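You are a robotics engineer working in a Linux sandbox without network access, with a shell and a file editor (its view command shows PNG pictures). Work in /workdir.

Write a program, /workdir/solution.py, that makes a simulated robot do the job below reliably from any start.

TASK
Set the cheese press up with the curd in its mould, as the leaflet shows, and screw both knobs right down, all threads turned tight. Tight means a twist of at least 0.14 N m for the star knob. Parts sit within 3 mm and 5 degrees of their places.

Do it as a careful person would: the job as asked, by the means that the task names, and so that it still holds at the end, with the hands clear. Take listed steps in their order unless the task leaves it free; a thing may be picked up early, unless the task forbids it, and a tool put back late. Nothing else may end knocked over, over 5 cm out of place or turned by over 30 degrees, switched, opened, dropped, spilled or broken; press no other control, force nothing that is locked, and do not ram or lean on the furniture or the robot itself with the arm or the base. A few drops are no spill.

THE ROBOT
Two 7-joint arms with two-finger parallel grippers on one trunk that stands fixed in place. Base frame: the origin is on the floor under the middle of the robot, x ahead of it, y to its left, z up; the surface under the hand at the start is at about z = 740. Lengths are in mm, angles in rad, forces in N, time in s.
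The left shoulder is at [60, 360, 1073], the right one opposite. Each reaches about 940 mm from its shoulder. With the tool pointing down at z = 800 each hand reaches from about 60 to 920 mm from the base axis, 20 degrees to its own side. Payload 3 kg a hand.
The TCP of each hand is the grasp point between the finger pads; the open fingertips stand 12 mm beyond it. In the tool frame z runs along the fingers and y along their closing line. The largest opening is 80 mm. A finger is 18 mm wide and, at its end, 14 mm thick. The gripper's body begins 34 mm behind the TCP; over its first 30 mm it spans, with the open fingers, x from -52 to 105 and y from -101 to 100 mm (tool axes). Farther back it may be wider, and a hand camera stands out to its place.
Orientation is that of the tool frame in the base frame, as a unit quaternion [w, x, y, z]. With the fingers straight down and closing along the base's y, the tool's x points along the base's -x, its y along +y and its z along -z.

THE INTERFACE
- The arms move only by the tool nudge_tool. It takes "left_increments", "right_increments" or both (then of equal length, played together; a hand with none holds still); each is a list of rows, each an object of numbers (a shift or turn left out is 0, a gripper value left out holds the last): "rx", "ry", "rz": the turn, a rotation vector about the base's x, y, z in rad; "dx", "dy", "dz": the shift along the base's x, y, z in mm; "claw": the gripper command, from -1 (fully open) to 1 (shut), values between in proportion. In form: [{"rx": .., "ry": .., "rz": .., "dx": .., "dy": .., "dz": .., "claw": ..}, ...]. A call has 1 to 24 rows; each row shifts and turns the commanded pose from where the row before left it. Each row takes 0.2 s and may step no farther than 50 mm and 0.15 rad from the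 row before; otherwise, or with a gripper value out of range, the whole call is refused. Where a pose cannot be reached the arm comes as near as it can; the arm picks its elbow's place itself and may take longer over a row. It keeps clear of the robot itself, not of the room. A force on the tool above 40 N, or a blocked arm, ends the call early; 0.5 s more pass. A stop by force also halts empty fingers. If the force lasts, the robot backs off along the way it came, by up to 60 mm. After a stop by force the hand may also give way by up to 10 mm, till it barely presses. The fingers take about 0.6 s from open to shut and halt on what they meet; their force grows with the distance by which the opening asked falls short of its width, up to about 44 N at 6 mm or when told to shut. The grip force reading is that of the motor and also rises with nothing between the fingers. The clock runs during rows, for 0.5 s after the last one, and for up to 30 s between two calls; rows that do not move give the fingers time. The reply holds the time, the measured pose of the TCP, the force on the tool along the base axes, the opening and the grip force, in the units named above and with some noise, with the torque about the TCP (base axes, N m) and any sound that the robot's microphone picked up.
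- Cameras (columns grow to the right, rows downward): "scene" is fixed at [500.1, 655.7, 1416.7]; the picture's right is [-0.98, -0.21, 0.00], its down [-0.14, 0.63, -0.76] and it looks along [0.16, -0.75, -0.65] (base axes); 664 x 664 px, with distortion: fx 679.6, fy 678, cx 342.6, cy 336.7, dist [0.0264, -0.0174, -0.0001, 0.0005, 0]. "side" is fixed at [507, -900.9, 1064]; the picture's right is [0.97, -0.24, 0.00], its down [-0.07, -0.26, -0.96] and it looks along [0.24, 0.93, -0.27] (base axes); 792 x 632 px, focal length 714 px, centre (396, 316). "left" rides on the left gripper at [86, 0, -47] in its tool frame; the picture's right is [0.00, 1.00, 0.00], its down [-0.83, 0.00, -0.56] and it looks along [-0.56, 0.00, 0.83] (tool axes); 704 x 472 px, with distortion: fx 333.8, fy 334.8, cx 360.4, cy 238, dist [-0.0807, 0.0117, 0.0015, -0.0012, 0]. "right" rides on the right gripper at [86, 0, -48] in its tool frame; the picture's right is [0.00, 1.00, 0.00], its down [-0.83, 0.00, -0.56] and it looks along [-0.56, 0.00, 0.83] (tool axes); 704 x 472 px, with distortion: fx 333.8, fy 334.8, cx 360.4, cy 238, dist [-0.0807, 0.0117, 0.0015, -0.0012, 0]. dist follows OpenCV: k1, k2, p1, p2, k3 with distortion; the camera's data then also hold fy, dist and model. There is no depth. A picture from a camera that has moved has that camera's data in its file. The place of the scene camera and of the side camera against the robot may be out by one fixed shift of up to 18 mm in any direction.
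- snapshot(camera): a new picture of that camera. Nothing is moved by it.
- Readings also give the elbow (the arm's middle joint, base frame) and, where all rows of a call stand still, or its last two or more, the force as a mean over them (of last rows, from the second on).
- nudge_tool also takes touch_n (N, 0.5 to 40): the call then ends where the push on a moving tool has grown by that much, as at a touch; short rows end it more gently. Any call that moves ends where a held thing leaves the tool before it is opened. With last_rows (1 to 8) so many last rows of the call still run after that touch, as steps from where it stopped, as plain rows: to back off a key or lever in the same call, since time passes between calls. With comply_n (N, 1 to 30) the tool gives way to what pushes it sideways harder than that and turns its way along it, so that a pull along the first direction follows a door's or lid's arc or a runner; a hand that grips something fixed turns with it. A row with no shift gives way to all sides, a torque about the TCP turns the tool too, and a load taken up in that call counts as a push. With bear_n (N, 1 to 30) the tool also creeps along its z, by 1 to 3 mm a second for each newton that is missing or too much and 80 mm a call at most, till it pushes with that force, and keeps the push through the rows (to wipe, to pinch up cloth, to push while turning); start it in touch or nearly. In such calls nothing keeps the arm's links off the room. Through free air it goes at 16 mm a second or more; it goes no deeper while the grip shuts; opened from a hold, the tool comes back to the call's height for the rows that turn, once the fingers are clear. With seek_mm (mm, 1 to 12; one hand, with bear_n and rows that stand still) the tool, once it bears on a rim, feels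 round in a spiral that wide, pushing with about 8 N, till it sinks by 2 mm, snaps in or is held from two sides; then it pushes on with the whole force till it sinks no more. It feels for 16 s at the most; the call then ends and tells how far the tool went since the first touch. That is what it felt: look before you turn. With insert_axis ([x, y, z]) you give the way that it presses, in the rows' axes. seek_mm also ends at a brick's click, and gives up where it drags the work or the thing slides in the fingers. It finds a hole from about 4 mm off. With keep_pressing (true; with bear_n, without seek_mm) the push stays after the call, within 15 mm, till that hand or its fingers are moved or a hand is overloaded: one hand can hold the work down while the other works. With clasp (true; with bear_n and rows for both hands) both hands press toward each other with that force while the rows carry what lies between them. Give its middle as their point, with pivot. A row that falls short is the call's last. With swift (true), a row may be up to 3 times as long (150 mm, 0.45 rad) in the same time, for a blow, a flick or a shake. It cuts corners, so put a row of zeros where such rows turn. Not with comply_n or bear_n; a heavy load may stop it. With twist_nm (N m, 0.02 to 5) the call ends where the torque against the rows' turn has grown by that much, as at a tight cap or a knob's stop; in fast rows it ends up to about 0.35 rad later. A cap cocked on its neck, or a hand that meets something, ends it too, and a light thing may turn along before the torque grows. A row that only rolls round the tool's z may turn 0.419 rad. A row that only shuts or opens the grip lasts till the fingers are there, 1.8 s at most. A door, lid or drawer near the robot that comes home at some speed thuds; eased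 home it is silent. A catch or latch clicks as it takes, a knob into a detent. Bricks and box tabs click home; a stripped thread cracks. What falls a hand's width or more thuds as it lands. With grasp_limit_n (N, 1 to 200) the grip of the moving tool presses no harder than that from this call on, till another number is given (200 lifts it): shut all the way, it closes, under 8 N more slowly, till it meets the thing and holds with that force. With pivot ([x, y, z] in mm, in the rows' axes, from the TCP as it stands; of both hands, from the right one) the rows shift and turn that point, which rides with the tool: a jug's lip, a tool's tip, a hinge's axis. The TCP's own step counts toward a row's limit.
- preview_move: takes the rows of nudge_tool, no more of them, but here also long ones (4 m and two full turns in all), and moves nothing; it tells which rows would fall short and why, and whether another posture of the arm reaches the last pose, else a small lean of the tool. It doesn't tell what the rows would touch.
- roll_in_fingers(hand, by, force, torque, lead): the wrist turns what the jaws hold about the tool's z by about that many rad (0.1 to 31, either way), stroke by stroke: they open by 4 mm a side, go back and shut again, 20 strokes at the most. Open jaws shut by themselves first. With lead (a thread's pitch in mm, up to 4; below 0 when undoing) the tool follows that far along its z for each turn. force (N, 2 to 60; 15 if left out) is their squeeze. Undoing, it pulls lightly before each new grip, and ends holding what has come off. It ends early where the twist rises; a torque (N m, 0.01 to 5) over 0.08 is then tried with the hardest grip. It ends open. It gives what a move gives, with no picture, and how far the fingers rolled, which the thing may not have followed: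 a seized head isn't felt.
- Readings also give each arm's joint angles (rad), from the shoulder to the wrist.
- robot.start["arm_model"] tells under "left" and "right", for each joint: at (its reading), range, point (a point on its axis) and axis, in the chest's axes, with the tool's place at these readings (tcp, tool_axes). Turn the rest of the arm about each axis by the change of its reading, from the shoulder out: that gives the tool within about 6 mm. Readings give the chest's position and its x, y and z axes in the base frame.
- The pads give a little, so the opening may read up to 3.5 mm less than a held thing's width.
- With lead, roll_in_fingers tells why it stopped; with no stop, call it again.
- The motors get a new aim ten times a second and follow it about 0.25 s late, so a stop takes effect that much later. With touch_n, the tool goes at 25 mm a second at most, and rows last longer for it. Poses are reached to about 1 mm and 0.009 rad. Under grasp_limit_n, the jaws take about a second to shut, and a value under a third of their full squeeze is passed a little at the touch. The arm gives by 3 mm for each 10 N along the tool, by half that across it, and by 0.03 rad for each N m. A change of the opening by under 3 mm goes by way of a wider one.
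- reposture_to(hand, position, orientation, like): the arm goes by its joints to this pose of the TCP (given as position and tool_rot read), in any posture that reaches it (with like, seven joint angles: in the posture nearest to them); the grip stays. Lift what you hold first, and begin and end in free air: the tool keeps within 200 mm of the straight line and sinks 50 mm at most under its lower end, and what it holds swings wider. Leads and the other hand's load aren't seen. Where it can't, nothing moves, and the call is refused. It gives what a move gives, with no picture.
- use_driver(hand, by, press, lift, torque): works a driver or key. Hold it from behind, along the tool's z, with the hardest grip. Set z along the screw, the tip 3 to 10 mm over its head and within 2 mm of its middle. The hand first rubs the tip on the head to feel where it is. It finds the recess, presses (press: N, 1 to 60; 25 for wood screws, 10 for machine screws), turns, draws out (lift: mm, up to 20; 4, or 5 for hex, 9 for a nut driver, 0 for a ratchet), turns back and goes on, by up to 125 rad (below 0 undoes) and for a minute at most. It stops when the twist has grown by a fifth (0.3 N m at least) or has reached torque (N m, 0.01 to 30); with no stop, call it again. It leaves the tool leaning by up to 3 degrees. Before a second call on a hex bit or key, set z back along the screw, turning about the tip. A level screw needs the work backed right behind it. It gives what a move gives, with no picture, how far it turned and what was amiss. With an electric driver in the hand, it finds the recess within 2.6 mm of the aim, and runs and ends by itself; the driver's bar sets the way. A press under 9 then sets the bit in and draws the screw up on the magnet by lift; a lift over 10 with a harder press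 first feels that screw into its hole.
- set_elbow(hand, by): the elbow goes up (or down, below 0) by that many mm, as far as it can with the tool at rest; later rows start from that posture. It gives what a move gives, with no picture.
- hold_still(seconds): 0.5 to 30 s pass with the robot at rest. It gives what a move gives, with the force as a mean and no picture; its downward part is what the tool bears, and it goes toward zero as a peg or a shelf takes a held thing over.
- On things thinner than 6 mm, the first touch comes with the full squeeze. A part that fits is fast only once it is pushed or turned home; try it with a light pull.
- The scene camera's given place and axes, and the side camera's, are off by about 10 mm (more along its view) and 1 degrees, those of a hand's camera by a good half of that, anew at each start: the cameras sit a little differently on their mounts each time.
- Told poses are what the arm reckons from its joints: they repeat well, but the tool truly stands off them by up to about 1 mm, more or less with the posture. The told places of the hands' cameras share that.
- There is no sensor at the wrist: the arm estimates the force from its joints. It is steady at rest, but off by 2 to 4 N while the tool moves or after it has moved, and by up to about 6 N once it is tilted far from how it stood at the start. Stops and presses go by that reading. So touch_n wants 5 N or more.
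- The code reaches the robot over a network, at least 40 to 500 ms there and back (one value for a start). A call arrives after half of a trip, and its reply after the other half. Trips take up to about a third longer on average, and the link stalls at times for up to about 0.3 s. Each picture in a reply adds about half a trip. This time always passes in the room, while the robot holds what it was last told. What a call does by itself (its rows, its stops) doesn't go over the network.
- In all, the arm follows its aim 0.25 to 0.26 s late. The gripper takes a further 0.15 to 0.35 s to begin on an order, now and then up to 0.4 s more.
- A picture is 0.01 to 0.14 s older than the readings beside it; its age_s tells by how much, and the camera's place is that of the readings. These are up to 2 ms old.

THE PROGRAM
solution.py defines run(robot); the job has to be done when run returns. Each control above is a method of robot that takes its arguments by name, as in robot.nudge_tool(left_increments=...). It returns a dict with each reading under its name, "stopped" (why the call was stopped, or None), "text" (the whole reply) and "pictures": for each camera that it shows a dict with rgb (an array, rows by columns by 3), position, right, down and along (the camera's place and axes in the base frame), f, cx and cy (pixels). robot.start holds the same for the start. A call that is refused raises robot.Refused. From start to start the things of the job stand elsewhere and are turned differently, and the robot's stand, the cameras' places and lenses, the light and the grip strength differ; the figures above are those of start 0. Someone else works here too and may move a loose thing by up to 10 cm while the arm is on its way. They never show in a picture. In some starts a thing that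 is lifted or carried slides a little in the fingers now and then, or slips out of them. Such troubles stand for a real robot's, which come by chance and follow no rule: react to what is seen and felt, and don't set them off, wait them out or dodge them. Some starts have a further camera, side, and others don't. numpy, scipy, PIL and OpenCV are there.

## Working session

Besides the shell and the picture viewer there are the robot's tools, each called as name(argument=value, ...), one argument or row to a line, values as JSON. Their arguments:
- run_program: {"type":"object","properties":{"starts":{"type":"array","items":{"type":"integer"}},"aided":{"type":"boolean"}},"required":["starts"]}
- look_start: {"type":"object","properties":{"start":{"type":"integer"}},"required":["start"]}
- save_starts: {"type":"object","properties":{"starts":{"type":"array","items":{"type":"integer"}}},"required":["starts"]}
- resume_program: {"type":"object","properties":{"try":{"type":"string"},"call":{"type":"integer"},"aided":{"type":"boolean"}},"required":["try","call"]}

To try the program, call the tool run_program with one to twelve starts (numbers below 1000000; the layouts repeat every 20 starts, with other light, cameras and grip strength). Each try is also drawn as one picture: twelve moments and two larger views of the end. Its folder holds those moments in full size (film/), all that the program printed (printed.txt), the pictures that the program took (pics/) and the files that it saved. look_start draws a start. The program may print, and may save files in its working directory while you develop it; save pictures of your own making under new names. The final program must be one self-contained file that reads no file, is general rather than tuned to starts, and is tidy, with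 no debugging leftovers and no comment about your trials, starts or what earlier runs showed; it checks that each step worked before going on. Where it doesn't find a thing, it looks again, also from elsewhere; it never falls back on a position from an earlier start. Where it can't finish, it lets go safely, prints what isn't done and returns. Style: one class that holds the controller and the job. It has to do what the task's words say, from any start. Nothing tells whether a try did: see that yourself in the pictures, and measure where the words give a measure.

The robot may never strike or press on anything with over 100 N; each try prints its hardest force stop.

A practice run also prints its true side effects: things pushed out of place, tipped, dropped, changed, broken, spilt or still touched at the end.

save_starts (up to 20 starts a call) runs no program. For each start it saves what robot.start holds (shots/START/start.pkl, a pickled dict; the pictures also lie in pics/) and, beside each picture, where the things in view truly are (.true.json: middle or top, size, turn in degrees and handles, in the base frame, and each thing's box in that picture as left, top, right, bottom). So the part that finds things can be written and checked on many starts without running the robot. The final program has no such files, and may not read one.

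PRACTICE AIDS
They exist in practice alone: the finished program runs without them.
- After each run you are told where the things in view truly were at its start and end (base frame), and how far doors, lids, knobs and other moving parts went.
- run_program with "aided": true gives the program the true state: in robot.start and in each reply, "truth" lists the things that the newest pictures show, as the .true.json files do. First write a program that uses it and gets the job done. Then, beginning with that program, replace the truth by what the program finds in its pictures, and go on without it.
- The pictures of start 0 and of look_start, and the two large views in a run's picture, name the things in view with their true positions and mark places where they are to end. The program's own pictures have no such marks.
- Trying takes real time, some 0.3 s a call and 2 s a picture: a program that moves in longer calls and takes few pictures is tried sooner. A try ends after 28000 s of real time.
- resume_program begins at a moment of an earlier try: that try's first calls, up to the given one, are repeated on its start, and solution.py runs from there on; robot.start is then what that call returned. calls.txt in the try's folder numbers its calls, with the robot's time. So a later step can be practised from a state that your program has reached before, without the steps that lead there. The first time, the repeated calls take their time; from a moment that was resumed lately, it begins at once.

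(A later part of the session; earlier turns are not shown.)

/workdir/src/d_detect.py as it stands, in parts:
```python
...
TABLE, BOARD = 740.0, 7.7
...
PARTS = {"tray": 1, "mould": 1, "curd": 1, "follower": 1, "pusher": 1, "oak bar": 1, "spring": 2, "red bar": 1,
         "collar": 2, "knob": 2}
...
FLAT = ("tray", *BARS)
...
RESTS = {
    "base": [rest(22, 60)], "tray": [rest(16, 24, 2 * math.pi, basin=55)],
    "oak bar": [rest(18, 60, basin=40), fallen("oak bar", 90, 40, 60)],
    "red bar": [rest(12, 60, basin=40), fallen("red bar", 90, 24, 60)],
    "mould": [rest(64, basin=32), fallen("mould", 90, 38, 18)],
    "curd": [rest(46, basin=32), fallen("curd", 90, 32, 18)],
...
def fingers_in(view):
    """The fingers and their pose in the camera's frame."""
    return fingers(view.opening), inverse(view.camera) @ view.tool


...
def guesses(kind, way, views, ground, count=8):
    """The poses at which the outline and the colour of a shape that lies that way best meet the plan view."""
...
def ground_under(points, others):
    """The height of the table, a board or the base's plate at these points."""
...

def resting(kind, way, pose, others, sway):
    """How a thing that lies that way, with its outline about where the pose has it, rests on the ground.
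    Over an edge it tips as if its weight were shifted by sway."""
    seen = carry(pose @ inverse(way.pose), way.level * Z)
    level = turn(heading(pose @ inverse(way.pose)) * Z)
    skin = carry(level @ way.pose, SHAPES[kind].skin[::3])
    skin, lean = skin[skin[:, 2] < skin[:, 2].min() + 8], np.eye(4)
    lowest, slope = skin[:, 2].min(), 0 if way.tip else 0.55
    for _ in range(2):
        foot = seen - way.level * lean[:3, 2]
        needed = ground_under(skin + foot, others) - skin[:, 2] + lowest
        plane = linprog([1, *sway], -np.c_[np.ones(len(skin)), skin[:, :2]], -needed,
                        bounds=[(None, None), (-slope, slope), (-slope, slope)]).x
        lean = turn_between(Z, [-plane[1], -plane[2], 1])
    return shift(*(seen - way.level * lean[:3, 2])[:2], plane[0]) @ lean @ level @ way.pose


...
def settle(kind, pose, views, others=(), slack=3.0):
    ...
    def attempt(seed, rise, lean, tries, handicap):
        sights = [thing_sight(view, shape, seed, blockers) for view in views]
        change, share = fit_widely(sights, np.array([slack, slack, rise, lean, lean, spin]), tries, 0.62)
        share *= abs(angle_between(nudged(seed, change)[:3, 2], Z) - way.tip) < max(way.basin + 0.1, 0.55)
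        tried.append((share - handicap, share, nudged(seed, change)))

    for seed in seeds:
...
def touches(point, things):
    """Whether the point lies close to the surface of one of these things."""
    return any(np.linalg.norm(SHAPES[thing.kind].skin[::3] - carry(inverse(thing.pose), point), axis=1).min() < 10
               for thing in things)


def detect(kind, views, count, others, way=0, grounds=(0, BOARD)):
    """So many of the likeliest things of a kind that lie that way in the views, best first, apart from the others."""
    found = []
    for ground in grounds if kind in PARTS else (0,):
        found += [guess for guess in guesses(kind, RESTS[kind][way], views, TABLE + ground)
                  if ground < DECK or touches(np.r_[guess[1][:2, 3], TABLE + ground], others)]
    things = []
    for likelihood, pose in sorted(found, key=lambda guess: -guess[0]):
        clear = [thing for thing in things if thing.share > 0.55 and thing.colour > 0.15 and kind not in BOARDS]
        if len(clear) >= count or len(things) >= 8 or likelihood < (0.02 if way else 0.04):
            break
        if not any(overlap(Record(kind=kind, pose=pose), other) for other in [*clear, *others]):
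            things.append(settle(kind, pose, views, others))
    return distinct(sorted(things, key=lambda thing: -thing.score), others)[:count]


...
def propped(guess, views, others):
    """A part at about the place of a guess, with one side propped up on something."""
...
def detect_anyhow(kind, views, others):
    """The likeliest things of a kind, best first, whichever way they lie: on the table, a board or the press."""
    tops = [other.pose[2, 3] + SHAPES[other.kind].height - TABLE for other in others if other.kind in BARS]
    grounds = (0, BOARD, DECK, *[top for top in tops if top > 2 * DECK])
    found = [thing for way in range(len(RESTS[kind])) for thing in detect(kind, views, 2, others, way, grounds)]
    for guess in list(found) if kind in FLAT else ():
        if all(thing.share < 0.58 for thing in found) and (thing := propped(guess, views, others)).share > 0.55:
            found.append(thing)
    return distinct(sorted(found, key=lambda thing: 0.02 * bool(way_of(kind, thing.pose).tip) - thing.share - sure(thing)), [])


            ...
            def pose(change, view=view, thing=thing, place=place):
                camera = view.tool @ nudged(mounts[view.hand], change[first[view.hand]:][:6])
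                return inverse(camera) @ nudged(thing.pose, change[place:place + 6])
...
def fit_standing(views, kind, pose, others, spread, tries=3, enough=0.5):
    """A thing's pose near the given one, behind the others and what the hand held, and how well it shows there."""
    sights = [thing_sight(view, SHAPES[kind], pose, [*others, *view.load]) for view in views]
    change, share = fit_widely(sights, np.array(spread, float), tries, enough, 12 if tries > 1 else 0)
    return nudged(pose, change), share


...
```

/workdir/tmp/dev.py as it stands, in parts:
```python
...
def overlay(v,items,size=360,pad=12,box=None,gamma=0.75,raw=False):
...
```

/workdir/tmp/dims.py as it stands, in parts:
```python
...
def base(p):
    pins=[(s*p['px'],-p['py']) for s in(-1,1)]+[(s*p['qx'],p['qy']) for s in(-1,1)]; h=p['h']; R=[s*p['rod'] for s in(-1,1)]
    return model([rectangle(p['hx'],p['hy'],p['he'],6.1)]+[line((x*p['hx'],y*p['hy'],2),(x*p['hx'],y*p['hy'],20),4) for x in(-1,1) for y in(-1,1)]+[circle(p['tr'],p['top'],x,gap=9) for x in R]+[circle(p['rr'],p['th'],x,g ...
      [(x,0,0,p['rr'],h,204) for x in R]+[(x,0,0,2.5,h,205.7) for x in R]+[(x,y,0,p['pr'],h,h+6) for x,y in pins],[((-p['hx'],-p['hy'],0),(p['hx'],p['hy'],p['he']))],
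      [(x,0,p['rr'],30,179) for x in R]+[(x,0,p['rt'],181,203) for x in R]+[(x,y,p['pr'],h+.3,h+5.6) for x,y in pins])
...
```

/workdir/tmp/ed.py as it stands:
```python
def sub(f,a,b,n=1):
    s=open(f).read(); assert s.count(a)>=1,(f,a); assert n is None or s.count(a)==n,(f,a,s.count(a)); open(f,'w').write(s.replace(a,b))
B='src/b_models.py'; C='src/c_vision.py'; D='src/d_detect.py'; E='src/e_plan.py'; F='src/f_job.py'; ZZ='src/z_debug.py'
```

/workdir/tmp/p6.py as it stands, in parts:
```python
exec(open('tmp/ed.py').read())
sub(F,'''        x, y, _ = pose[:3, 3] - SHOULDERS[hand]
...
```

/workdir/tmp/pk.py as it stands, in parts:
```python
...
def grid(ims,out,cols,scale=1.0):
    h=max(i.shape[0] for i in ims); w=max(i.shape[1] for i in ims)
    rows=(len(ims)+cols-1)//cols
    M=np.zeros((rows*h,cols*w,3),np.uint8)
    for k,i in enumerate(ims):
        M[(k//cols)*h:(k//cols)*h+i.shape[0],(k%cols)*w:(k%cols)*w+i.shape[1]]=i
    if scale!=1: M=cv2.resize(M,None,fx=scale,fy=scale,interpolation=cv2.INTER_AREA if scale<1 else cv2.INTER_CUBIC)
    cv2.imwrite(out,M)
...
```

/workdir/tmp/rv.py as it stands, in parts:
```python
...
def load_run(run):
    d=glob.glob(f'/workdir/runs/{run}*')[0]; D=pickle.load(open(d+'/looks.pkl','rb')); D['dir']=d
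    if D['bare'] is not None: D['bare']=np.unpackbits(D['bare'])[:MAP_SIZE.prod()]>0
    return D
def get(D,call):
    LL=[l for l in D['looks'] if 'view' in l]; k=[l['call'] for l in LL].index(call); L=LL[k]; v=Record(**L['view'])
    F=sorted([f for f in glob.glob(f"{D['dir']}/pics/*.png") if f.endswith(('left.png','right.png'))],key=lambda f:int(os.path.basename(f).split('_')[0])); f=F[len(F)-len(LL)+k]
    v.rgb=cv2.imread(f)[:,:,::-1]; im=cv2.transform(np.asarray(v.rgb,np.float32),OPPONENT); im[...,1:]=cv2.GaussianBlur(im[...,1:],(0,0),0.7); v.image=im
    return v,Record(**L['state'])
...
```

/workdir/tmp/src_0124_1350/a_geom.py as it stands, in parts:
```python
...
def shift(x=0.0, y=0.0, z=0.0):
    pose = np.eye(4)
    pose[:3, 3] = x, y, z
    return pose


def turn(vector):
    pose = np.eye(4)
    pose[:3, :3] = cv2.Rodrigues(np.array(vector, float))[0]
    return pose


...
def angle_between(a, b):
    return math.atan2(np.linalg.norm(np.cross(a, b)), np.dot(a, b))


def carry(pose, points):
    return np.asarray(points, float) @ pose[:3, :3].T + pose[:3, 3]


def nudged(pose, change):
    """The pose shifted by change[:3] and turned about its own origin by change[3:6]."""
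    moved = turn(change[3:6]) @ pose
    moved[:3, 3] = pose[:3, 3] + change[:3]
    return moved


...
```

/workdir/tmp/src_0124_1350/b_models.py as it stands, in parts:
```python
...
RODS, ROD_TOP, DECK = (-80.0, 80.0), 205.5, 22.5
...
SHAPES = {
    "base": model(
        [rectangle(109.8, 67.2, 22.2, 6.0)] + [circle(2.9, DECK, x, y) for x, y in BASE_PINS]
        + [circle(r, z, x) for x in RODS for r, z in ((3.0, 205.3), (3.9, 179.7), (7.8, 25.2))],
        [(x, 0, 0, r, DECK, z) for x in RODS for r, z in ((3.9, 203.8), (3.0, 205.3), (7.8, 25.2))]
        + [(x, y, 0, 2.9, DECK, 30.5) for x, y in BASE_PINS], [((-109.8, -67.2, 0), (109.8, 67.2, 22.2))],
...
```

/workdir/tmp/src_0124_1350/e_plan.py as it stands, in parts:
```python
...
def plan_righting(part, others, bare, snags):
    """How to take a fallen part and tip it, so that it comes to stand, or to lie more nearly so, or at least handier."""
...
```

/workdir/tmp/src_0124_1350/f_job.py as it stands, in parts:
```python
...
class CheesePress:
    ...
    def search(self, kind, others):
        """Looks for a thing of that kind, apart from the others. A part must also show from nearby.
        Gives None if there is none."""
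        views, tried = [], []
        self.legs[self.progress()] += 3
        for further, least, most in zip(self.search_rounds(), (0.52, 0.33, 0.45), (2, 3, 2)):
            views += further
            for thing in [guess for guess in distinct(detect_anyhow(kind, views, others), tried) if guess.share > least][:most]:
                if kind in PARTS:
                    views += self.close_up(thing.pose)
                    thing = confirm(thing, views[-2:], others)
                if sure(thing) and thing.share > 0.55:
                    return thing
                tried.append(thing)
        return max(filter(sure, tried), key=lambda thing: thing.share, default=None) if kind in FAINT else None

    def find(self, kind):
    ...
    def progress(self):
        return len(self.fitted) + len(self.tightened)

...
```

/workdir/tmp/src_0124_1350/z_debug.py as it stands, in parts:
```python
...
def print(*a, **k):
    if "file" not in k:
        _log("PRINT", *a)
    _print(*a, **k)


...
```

```bash
cd /workdir && sed -n 663,880p runs/029_start171/log.txt | grep -v "travel\|straighten\|route\|^\s*$" | cut -c1-210 | head -110
```

```text
[751]   search knob
[768]     settle knob n4 [ 731.5 -351.   746.8] h8.4 t0.2 0.41 0.29
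[768]     settle knob n4 [ 849.1 -173.6  746.7] h-20.8 t0.0 0.23 0.76
[768]     settle knob n4 [ 851.5 -165.4  741.4] h9.2 t27.4 0.61 0.85
[768]     settle knob n4 [ 840.  -179.9  761.3] h-18.4 t0.0 0.17 0.67
[768]     settle knob n4 [ 729.5 -349.2  749.8] h8.1 t25.6 0.58 0.33
[768]     settle knob n4 [ 932.2 -176.8  769.7] h-178.3 t45.0 0.37 0.50
[768]     settle knob n4 [ 729.2 -346.7  753.2] h-54.2 t45.2 0.42 0.36
[768]     settle knob n4 [ 846.8 -168.3  756.2] h-78.4 t45.3 0.34 0.61
[768]     settle knob n4 [ 852.1 -157.7  766.4] h-36.3 t47.5 0.26 0.59
[768]     settle knob n4 [ 729.1 -347.1  754.1] h-53.4 t45.2 0.42 0.36
[768]     settle knob n4 [ 836.5 -173.3  769.5] h-52.0 t49.1 0.23 0.50
[768]     settle knob n4 [ 728.  -346.9  753.9] h-47.6 t45.0 0.41 0.37
[768]     settle knob n4 [ 747.1 -183.5  754.1] h-43.4 t47.9 0.21 0.65
[768]     settle knob n4 [ 917.  -180.7  777.7] h-90.0 t92.5 0.35 0.42
[768]     settle knob n4 [ 734.4 -340.3  765. ] h-121.3 t89.9 0.37 0.24
[768]     settle knob n4 [ 853.5 -169.3  763.8] h-90.2 t90.1 0.28 0.62
[768]     settle knob n4 [ 920.7 -213.2  782.2] h-85.3 t89.5 0.38 0.49
[768]     settle knob n4 [ 829.5 -178.6  783.9] h22.4 t89.6 0.31 0.44
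[768]     settle knob n4 [ 848.4 -166.6  759.6] h111.0 t90.0 0.34 0.62
[768]     settle knob n4 [ 733.5 -352.8  767.7] h-173.6 t179.9 0.46 0.37
[768]     settle knob n4 [ 733.6 -352.8  767.6] h-172.9 t179.9 0.46 0.37
[768]     settle knob n4 [ 852.7 -172.6  768.1] h141.1 t180.0 0.27 0.56
[768]     settle knob n4 [ 844.9 -164.9  778.9] h-161.4 t180.0 0.24 0.82
[768]     settle knob n4 [ 856.7 -168.4  758.2] h-145.2 t180.0 0.52 0.16
[768]     settle knob n4 [ 742.9 -187.9  758.2] h154.9 t179.9 0.43 0.21
[768]     settle knob n4 [ 746.5 -191.9  764. ] h165.6 t180.0 0.27 0.52
[768]     settle knob n4 [713.2   2.3 767.1] h167.2 t179.9 0.25 0.39
[768]     sure knob [ 851.5 -165.4  741.4] h9.2 t27.4 0.61 0.85 True
[768]     sure knob [ 729.5 -349.2  749.8] h8.1 t25.6 0.58 0.33 True
[768]     sure knob [ 846.8 -168.3  756.2] h-78.4 t45.3 0.34 0.61 False
[768]     sure knob [ 729.2 -346.7  753.2] h-54.2 t45.2 0.42 0.36 True
[768]     sure knob [ 848.4 -166.6  759.6] h111.0 t90.0 0.34 0.62 False
[768]     sure knob [ 920.7 -213.2  782.2] h-85.3 t89.5 0.38 0.49 False
[768]     sure knob [ 733.5 -352.8  767.7] h-173.6 t179.9 0.46 0.37 True
[768]     sure knob [ 844.9 -164.9  778.9] h-161.4 t180.0 0.24 0.82 False
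[768]     detect_anyhow knob n4 [ 851.5 -165.4  741.4] h9.2 t27.4 0.61 0.85; [ 729.5 -349.2  749.8] h8.1 t25.6 0.58 0.33; [ 920.7 -213.2  782.2] h-85.3 t89.5 0.38 0.49; [ 844.9 -164.9  778.9] h-161.4 t180.0 0.2
[776]     settle knob n2 [ 848.6 -165.6  741.4] h8.2 t28.1 0.33 0.82
[776]     settle knob n2 [782.4  16.8 762.2] h-15.0 t0.0 0.00 0.00
[776]     settle knob n2 [782.4   2.4 762.2] h-15.0 t0.0 0.00 0.00
[776]     settle knob n2 [728.2 -39.  747.7] h-23.6 t0.0 0.17 0.74
[776]     settle knob n2 [780.8  26.4 762.2] h-30.0 t0.0 0.00 0.00
[776]     settle knob n2 [731.6 -47.5 762.3] h-18.9 t0.0 0.16 0.72
[776]     settle knob n2 [796.8  64.8 747.7] h-15.0 t0.0 0.00 0.00
[776]     settle knob n2 [796.9  57.2 740.2] h-30.0 t1.4 0.00 0.00
[776]     settle knob n2 [729.8 -33.7 762. ] h-15.6 t0.0 0.13 0.73
[776]     settle knob n2 [787.5   5.1 769.8] h-140.0 t45.0 0.00 0.00
[776]     settle knob n2 [784.1  29.  769.8] h-120.0 t45.0 0.00 0.00
[776]     settle knob n2 [789.1  24.3 769.8] h-140.0 t45.0 0.00 0.00
[776]     settle knob n2 [ 769.  -125.   769.8] h171.1 t45.0 0.29 0.58
[776]     settle knob n2 [801.4  54.5 750.5] h160.0 t45.0 0.00 0.00
[776]     settle knob n2 [801.4  36.9 763.7] h160.0 t45.0 0.00 0.00
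[776]     settle knob n2 [798.   58.3 755.3] h100.0 t45.0 0.00 0.00
[776]     settle knob n2 [833.6  54.  754.3] h72.6 t45.0 0.00 0.00
[776]     settle knob n2 [ 769.  -131.5  893.8] h-85.2 t89.0 0.28 0.64
[776]     settle knob n2 [ 859.7 -333.2  765.5] h-170.5 t90.0 0.73 0.04
[776]     settle knob n2 [ 863.6 -343.7  765.5] h107.2 t90.5 0.74 0.05
[776]     settle knob n2 [788.  -10.  780.1] h140.0 t90.0 0.00 0.00
[776]     settle knob n2 [786.4  12.4 780.1] h140.0 t90.0 0.00 0.00
[776]     settle knob n2 [799.2  13.6 780.1] h160.0 t90.0 0.00 0.00
[776]     settle knob n2 [786.4   4.4 780.1] h140.0 t90.0 0.00 0.00
[776]     settle knob n2 [780.   32.8 780.1] h-20.0 t90.0 0.00 0.00
[776]     settle knob n2 [782.4   8.8 780.6] h165.0 t180.0 0.00 0.00
[776]     settle knob n2 [782.4  32.8 780.6] h150.0 t180.0 0.00 0.00
[776]     settle knob n2 [796.8  72.8 766.1] h165.0 t180.0 0.00 0.00
[776]     settle knob n2 [796.8  63.2 766.1] h165.0 t180.0 0.00 0.00
[776]     settle knob n2 [782.4  23.2 780.6] h165.0 t180.0 0.00 0.00
[776]     settle knob n2 [838.7  69.2 765.4] h153.7 t180.0 0.00 0.00
[776]     settle knob n2 [730.1 -41.7 780.5] h156.8 t180.0 0.15 0.76
[776]     settle knob n2 [746.6  -5.5 780.7] h-175.1 t180.0 0.21 0.74
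[776]     sure knob [728.2 -39.  747.7] h-23.6 t0.0 0.17 0.74 False
[776]     sure knob [782.4  16.8 762.2] h-15.0 t0.0 0.00 0.00 False
[776]     sure knob [ 769.  -125.   769.8] h171.1 t45.0 0.29 0.58 False
[776]     sure knob [787.5   5.1 769.8] h-140.0 t45.0 0.00 0.00 False
[776]     sure knob [ 769.  -131.5  893.8] h-85.2 t89.0 0.28 0.64 False
[776]     sure knob [ 863.6 -343.7  765.5] h107.2 t90.5 0.74 0.05 True
[776]     sure knob [746.6  -5.5 780.7] h-175.1 t180.0 0.21 0.74 False
[776]     sure knob [730.1 -41.7 780.5] h156.8 t180.0 0.15 0.76 False
[776]     detect_anyhow knob n2 [ 863.6 -343.7  765.5] h107.2 t90.5 0.74 0.05; [ 769.  -125.   769.8] h171.1 t45.0 0.29 0.58; [ 769.  -131.5  893.8] h-85.2 t89.0 0.28 0.64; [746.6  -5.5 780.7] h-175.1 t180.0 0.
[776]     confirm knob [ 848.6 -165.6  741.4] h8.2 t28.1 0.33 0.82
[776]     sure knob [ 848.6 -165.6  741.4] h8.2 t28.1 0.33 0.82 False
[784]     settle knob n2 [ 729.1 -348.6  750.5] h7.9 t25.9 0.50 0.31
[784]     settle knob n2 [ 820.6 -159.1  762.3] h-20.9 t0.1 0.21 0.90
[784]     settle knob n2 [ 843.4 -119.4  767.5] h0.7 t21.3 0.42 0.15
[784]     settle knob n2 [ 842.2 -106.   771.8] h16.7 t30.0 0.54 0.05
[784]     settle knob n2 [ 825.7 -146.4  762.8] h-18.0 t0.0 0.22 0.72
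[784]     settle knob n2 [ 820.4 -158.   762.5] h-14.5 t0.0 0.20 0.89
[784]     settle knob n2 [ 803.1 -184.4  761.5] h-8.8 t0.0 0.22 0.80
[784]     settle knob n2 [ 850.5 -171.5  762.3] h-28.2 t0.1 0.29 0.30
[784]     settle knob n2 [ 732.5 -352.1  746.4] h4.4 t0.1 0.38 0.25
[784]     settle knob n2 [ 727.3 -353.4  755.9] h-6.7 t45.0 0.34 0.30
[784]     settle knob n2 [ 822.8 -192.7  767.4] h55.5 t44.9 0.26 0.87
[784]     settle knob n2 [ 727.4 -353.4  755.8] h-6.7 t45.0 0.33 0.30
[784]     settle knob n2 [839.5 -95.2 746.4] h54.0 t46.4 0.69 0.46
[784]     settle knob n2 [ 832.8 -117.3  754.8] h73.5 t39.4 0.49 0.76
[784]     settle knob n2 [ 813.9 -150.6  769.2] h57.2 t42.9 0.33 0.86
[784]     settle knob n2 [ 853.4 -172.2  770.9] h59.3 t36.6 0.57 0.03
[784]     settle knob n2 [ 852.5 -162.5  745.7] h52.3 t46.7 0.56 0.68
[784]     settle knob n2 [ 825.2 -112.6  757.7] h94.2 t94.2 0.39 0.76
[784]     settle knob n2 [ 798.2 -169.   778.8] h100.4 t92.0 0.26 0.87
[784]     settle knob n2 [ 814.3 -130.9  765.4] h92.7 t91.5 0.32 0.86
[784]     settle knob n2 [ 830.9 -190.4  777.5] h103.3 t92.1 0.34 0.44
[784]     settle knob n2 [ 836.1 -186.   778.3] h85.4 t90.9 0.31 0.40
[784]     settle knob n2 [ 917.7 -203.3  759. ] h-97.5 t91.1 0.30 0.24
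[784]     settle knob n2 [ 913.6 -249.6  757.3] h15.5 t90.0 0.25 0.15
[784]     settle knob n2 [ 800.2 -201.3  779.6] h-29.3 t90.0 0.29 0.78
[784]     settle knob n2 [ 734.2 -352.5  766.3] h-172.2 t179.9 0.39 0.32
[784]     settle knob n2 [862.7 -96.2 780.6] h174.2 t180.0 0.29 0.09
[784]     settle knob n2 [ 824.  -139.7  781.2] h126.4 t179.9 0.25 0.89
[784]     settle knob n2 [ 838.1 -184.5  780.8] h-165.2 t180.0 0.23 0.76
```

```bash
cd /workdir && export OMP_NUM_THREADS=1 && cat > tmp/pk171.py <<'EOF'
from rv import *
import time
D=load_run('029_start171')
LL=[l['call'] for l in D['looks'] if 'view' in l]
print([c for c in LL if 750<c<845])
def d(t): return f"{t.kind} {t.pose[:3,3].round(1)} t{math.degrees(angle_between(t.pose[:3,2],Z)):.0f} s{t.share:.2f} c{t.colour:.2f}"
def per(t,vs,others): return [round(fit_standing([v],t.kind,t.pose,[o for o in others if o.kind=='base'],np.zeros(6),1)[1],2) for v in vs]
calls=[int(a) for a in sys.argv[1:]]
vs=[get(D,c)[0] for c in calls]; S=get(D,calls[-1])[1]
others=[t for t in S.things if not (t.kind=='knob' and t.pose[2,3]<900 and np.linalg.norm(t.pose[:2,3]-(731,-351))<40)]
print([ (t.kind,t.pose[:3,3].round()) for t in others if t.kind=='knob'])
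t0=time.time(); F=detect_anyhow('knob',vs,others); print(time.time()-t0)
for t in F: print(d(t),per(t,vs,others))
g=Record(kind='knob',pose=shift(731.8,-352.8,766)@turn(math.pi*Y))
t0=time.time(); t=propped(g,vs,others); print('propped',d(t),per(t,vs,others),time.time()-t0)
grid([overlay(v,[(SHAPES['knob'],inverse(v.camera)@t.pose,[fingers_in(v)])]) for v in vs],'tmp/m1.png',len(vs),1.0)
t0=time.time(); p=plan_righting(t,others,D['bare'],[]); print(p.cost,time.time()-t0)
EOF
python3 tmp/pk171.py 780 784
```

```text
[756, 760, 764, 768, 772, 776, 780, 784, 792, 796, 800, 804, 808, 812, 816, 820, 824, 828, 834, 838, 842]
[('knob', array([ 796., -163.,  929.]))]
21.08654808998108
knob [839.5 -95.2 746.4] t46 s0.69 c0.46 [0.0, 0.69]
knob [ 852.5 -162.5  745.7] t47 s0.56 c0.68 [0.0, 0.55]
knob [ 825.2 -112.6  757.7] t94 s0.39 c0.76 [0.0, 0.41]
knob [ 814.3 -130.9  765.4] t92 s0.32 c0.86 [0.0, 0.33]
knob [ 803.1 -184.4  761.5] t0 s0.22 c0.80 [0.08, 0.22]
knob [ 820.6 -159.1  762.3] t0 s0.21 c0.90 [0.0, 0.2]
propped knob [ 736.9 -355.7  773. ] t154 s0.73 c0.42 [0.77, 0.68] 0.9771478176116943
16.853273189234987 8.6099853515625
```

```bash
cd /workdir && sed -n 663,1600p runs/029_start171/log.txt | grep "confirm\|search\|Setback\| tow \|plan_tow\|approach" | cut -c1-210 | head -60
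```

```text
[751]   search knob
[776]     confirm knob [ 848.6 -165.6  741.4] h8.2 t28.1 0.33 0.82
[784]     confirm knob [ 729.1 -348.6  750.5] h7.9 t25.9 0.50 0.31
[812]     confirm knob [728.3   3.2 736.9] h-26.3 t29.6 0.65 0.15
[812]     plan_tow None
[812] PRINT Setback: the knob is not where it was
[812]   search knob
[838]     confirm knob [ 805.4 -177.9  740.1] h-41.9 t0.0 0.61 0.22
[838]     plan_tow None
[838] PRINT Setback: the knob is not where it was
[838]   search knob
[863]     confirm knob [ 728.8 -348.4  750.7] h8.4 t26.4 0.51 0.30
[889]     confirm knob [720.9   7.3 739.2] h-20.8 t0.0 0.39 0.26
[901]     confirm knob [785.9 -47.3 939.6] h96.5 t89.8 0.22 0.12
[909]     confirm knob [ 752.3 -183.   736.4] h-24.5 t25.3 0.61 0.27
[909]     plan_tow right 80.0 cost 0.3 [-114.22   29.54    0.  ][ 0.   0.  36.9]
[929] PRINT Setback: the knob is not where it was
[929]   search knob
[954]     confirm knob [ 729.  -348.6  750.5] h7.7 t25.8 0.53 0.28
[984]     confirm knob [ 743.1 -138.   761.7] h5.6 t0.0 0.14 0.67
[992]     confirm knob [584.9 -39.3 739.3] h-31.0 t0.1 0.49 0.57
[1023]     confirm knob [767.3 -93.7 760.6] h63.3 t91.5 0.30 0.78
[1034]     confirm knob [638.2  49.1 758.6] h-149.9 t179.8 0.46 0.02
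[1042] PRINT Setback: the knob is not where it was
[1042]   search knob
```

```bash
cd /workdir && export OMP_NUM_THREADS=1 && python3 - <<'EOF'
exec(open('tmp/ed.py').read())
sub(D,'''def resting(kind, way, pose, others, sway):''','''def sunk(kind, pose, others):
    """Whether much of a part would be inside the table or the base."""
    skin = carry(pose, SHAPES[kind].skin[::7])
    ground = ground_under(skin, [other for other in others if other.kind == "base"])
    return kind in PARTS and np.mean(skin[:, 2] < ground - 4) > 0.3


def resting(kind, way, pose, others, sway):''')
sub(D,'''        share *= abs(angle_between(nudged(seed, change)[:3, 2], Z) - way.tip) < max(way.basin + 0.1, 0.55)
        tried.append((share - handicap, share, nudged(seed, change)))
''','''        found = nudged(seed, change)
        if abs(angle_between(found[:3, 2], Z) - way.tip) > max(way.basin + 0.1, 0.55) or sunk(kind, found, others):
            share = 0.0
        tried.append((share - handicap, share, found))
''')
sub(D,'''        found += [guess for guess in guesses(kind, RESTS[kind][way], views, TABLE + ground)
                  if ground < DECK or touches(np.r_[guess[1][:2, 3], TABLE + ground], others)]
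''','''        found += [(likelihood, pose) for likelihood, pose in guesses(kind, RESTS[kind][way], views, TABLE + ground)
                  if (not sunk(kind, pose, others) if ground < DECK else touches(np.r_[pose[:2, 3], TABLE + ground], others))]
''')
sub(D,'''    for guess in list(found) if kind in FLAT else ():
''','''    for guess in [thing for thing in found if kind in FLAT or (kind in PARTS and thing.share > 0.35)]:
''')
sub(F,'''        self.legs[self.progress()] += 3
''','''        self.legs[self.progress()] += 3
''')
sub(F,'''                tried.append(thing)
        return max(''','''                tried.append(thing)
        self.legs[self.progress()] += 5
        return max(''')
EOF
(python3 tmp/pk171.py 780 784 > tmp/o1.txt 2>&1 &  python3 tmp/pk171.py 756 760 764 768 > tmp/o2.txt 2>&1; wait); cat tmp/o1.txt tmp/o2.txt; cat tmp/surv.py
```

```text
[756, 760, 764, 768, 772, 776, 780, 784, 792, 796, 800, 804, 808, 812, 816, 820, 824, 828, 834, 838, 842]
[('knob', array([ 796., -163.,  929.]))]
25.021137237548828
knob [ 736.9 -355.7  773. ] t154 s0.73 c0.42 [0.77, 0.68]
knob [ 832.8 -117.3  754.8] t39 s0.49 c0.76 [0.0, 0.49]
knob [ 813.9 -150.6  769.2] t43 s0.33 c0.86 [0.0, 0.31]
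knob [ 814.3 -130.9  765.4] t92 s0.32 c0.86 [0.0, 0.33]
knob [ 800.2 -201.3  779.6] t90 s0.29 c0.78 [0.13, 0.29]
knob [ 803.1 -184.4  761.5] t0 s0.22 c0.80 [0.08, 0.22]
propped knob [ 736.9 -355.7  773. ] t154 s0.73 c0.42 [0.77, 0.68] 1.1600773334503174
16.853273189234987 10.062734127044678
[756, 760, 764, 768, 772, 776, 780, 784, 792, 796, 800, 804, 808, 812, 816, 820, 824, 828, 834, 838, 842]
[('knob', array([ 796., -163.,  929.]))]
40.15576362609863
knob [ 729.5 -349.2  749.8] t26 s0.58 c0.33 [0.6, 0.58, 0.55, 0.6]
knob [ 920.7 -213.2  782.2] t89 s0.38 c0.49 [0.0, 0.19, 0.38, 0.36]
knob [ 917.  -180.7  777.7] t92 s0.35 c0.42 [0.0, 0.0, 0.36, 0.17]
knob [ 846.8 -168.3  756.2] t45 s0.34 c0.61 [0.5, 0.0, 0.21, 0.0]
knob [ 813.1 -164.9  761.2] t0 s0.19 c0.85 [0.19, 0.21, 0.19, 0.17]
propped knob [ 737.4 -356.3  772. ] t155 s0.76 c0.40 [0.73, 0.83, 0.67, 0.75] 1.707082986831665
16.90264745051629 14.194089889526367
from rv import *
import time,json
def truths(s):
    T={}
    for c in ['left','right','scene','side']:
        try: d=json.load(open(f'shots/{s}/pics/000_{c}.true.json'))
        except Exception: continue
        for t in d['things']: T[t['name']]=t
    return T
for run in sys.argv[1:]:
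    D=load_run(run); calls=[l['call'] for l in D['looks'] if 'view' in l][:8]
    S=[Record(**l['state']) for l in D['looks'] if l['state']['base'] is not None][0]
    V=[get(D,c)[0] for c in calls]; mounts={}; t0=time.time()
    for h in SIDES:
        own=[v for v in V if v.hand==h]; mounts[h]=mount_from_pads(own)
        for v in own: v.camera=v.tool@mounts[h]; v.table=S.table_colours[h]
    T=truths(int(run.split('start')[1])%20); C=np.array([t['centre'] for t in T.values()])
    for k in range(2):
        things=detect_all(V); mounts=calibrate(V,mounts,[t for t in things if t.kind!='leaflet' and t.share>0.45])
        for v in V: v.camera=v.tool@mounts[v.hand]
        err=[(t.kind[:3],round(float(np.linalg.norm(C[:,:2]-carry(t.pose,SHAPES[t.kind].height/2*Z)[:2],axis=1).min()),1),round(t.share,2)) for t in things if t.kind not in('leaflet','tray')]
        print(run,k,len(things),'%.0fs'%(time.time()-t0),'mean share %.3f'%np.mean([e[2] for e in err]),[e for e in err if (e[1]>2.5 and e[0] not in ('spr','col','kno')) or e[2]<0.5],[(difference(CAMERA_MOUNT,mounts[h])[:3].round(1),difference(S.mounts[h],mounts[h])[:3].round(1),round(fit([pad_sight(v,mounts[h]) for v in V if v.hand==h],np.zeros(6))[1],2)) for h in SIDES],flush=True)
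```

```bash
cd /workdir && export OMP_NUM_THREADS=1 && python3 - <<'EOF'
exec(open('tmp/ed.py').read())
sub(D,'''    for guess in [thing for thing in found if kind in FLAT or (kind in PARTS and thing.share > 0.35)]:
        if all(thing.share < 0.58 for thing in found) and (thing := propped(guess, views, others)).share > 0.55:
            found.append(thing)
''','''    for guess in [thing for thing in found if kind in FLAT or (kind in PARTS and thing.share > 0.35)]:
        if all(thing.share < (0.58 if kind in FLAT else 0.65) for thing in found):
            thing = propped(guess, views, others)
            if thing.share > max(0.55, guess.share + 0.08 * (kind not in FLAT)):
                found.append(thing)
''')
EOF
(python3 tmp/surv.py 029_start170 029_start174 > tmp/o1.txt 2>&1 &  python3 tmp/surv.py 029_start167 029_start172 > tmp/o2.txt 2>&1; wait); cat tmp/o1.txt tmp/o2.txt | cut -c1-400
```

```text
029_start170 0 17 58s mean share 0.571 [('squ', 0.8, 0.47), ('fol', 0.3, 0.49), ('pus', 2.8, 0.42), ('oak', 253.3, 0.32)] [(array([ 2.4, -0. , 15.5]), array([ 4. ,  2.3, -1.5]), 0.93), (array([-5.2, -5.7, -5.2]), array([ 0. ,  0. , -0.1]), 0.93)]
029_start170 1 17 95s mean share 0.796 [] [(array([ 2.4, -0. , 15.4]), array([ 4. ,  2.3, -1.5]), 0.93), (array([-5.2, -5.7, -5.2]), array([-0. ,  0. , -0.1]), 0.93)]
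029_start174 0 17 40s mean share 0.631 [] [(array([-5.6, -0.8,  2.4]), array([-0.,  0., -0.]), 0.93), (array([  9.1,  -1.9, -10.2]), array([-0.,  0., -0.]), 0.92)]
029_start174 1 17 73s mean share 0.757 [] [(array([-5.6, -0.8,  2.4]), array([0., 0., 0.]), 0.93), (array([  9.1,  -1.9, -10.2]), array([0., 0., 0.]), 0.92)]
029_start167 0 17 37s mean share 0.691 [] [(array([-2.3,  3.9,  0.1]), array([-0., -0., -0.]), 0.94), (array([ 1.6, -2.2, -1.6]), array([-0.,  0., -0.]), 0.92)]
029_start167 1 17 74s mean share 0.750 [] [(array([-2.3,  3.9,  0.2]), array([0., 0., 0.]), 0.94), (array([ 1.6, -2.3, -1.6]), array([0., 0., 0.]), 0.92)]
029_start172 0 17 38s mean share 0.661 [] [(array([-3. , -5.3,  1. ]), array([0., 0., 0.]), 0.87), (array([10.7, -2.5, -7. ]), array([0., 0., 0.]), 0.92)]
029_start172 1 17 72s mean share 0.749 [] [(array([-3. , -5.3,  1. ]), array([0., 0., 0.]), 0.86), (array([10.7, -2.5, -7. ]), array([0., 0., 0.]), 0.92)]
```

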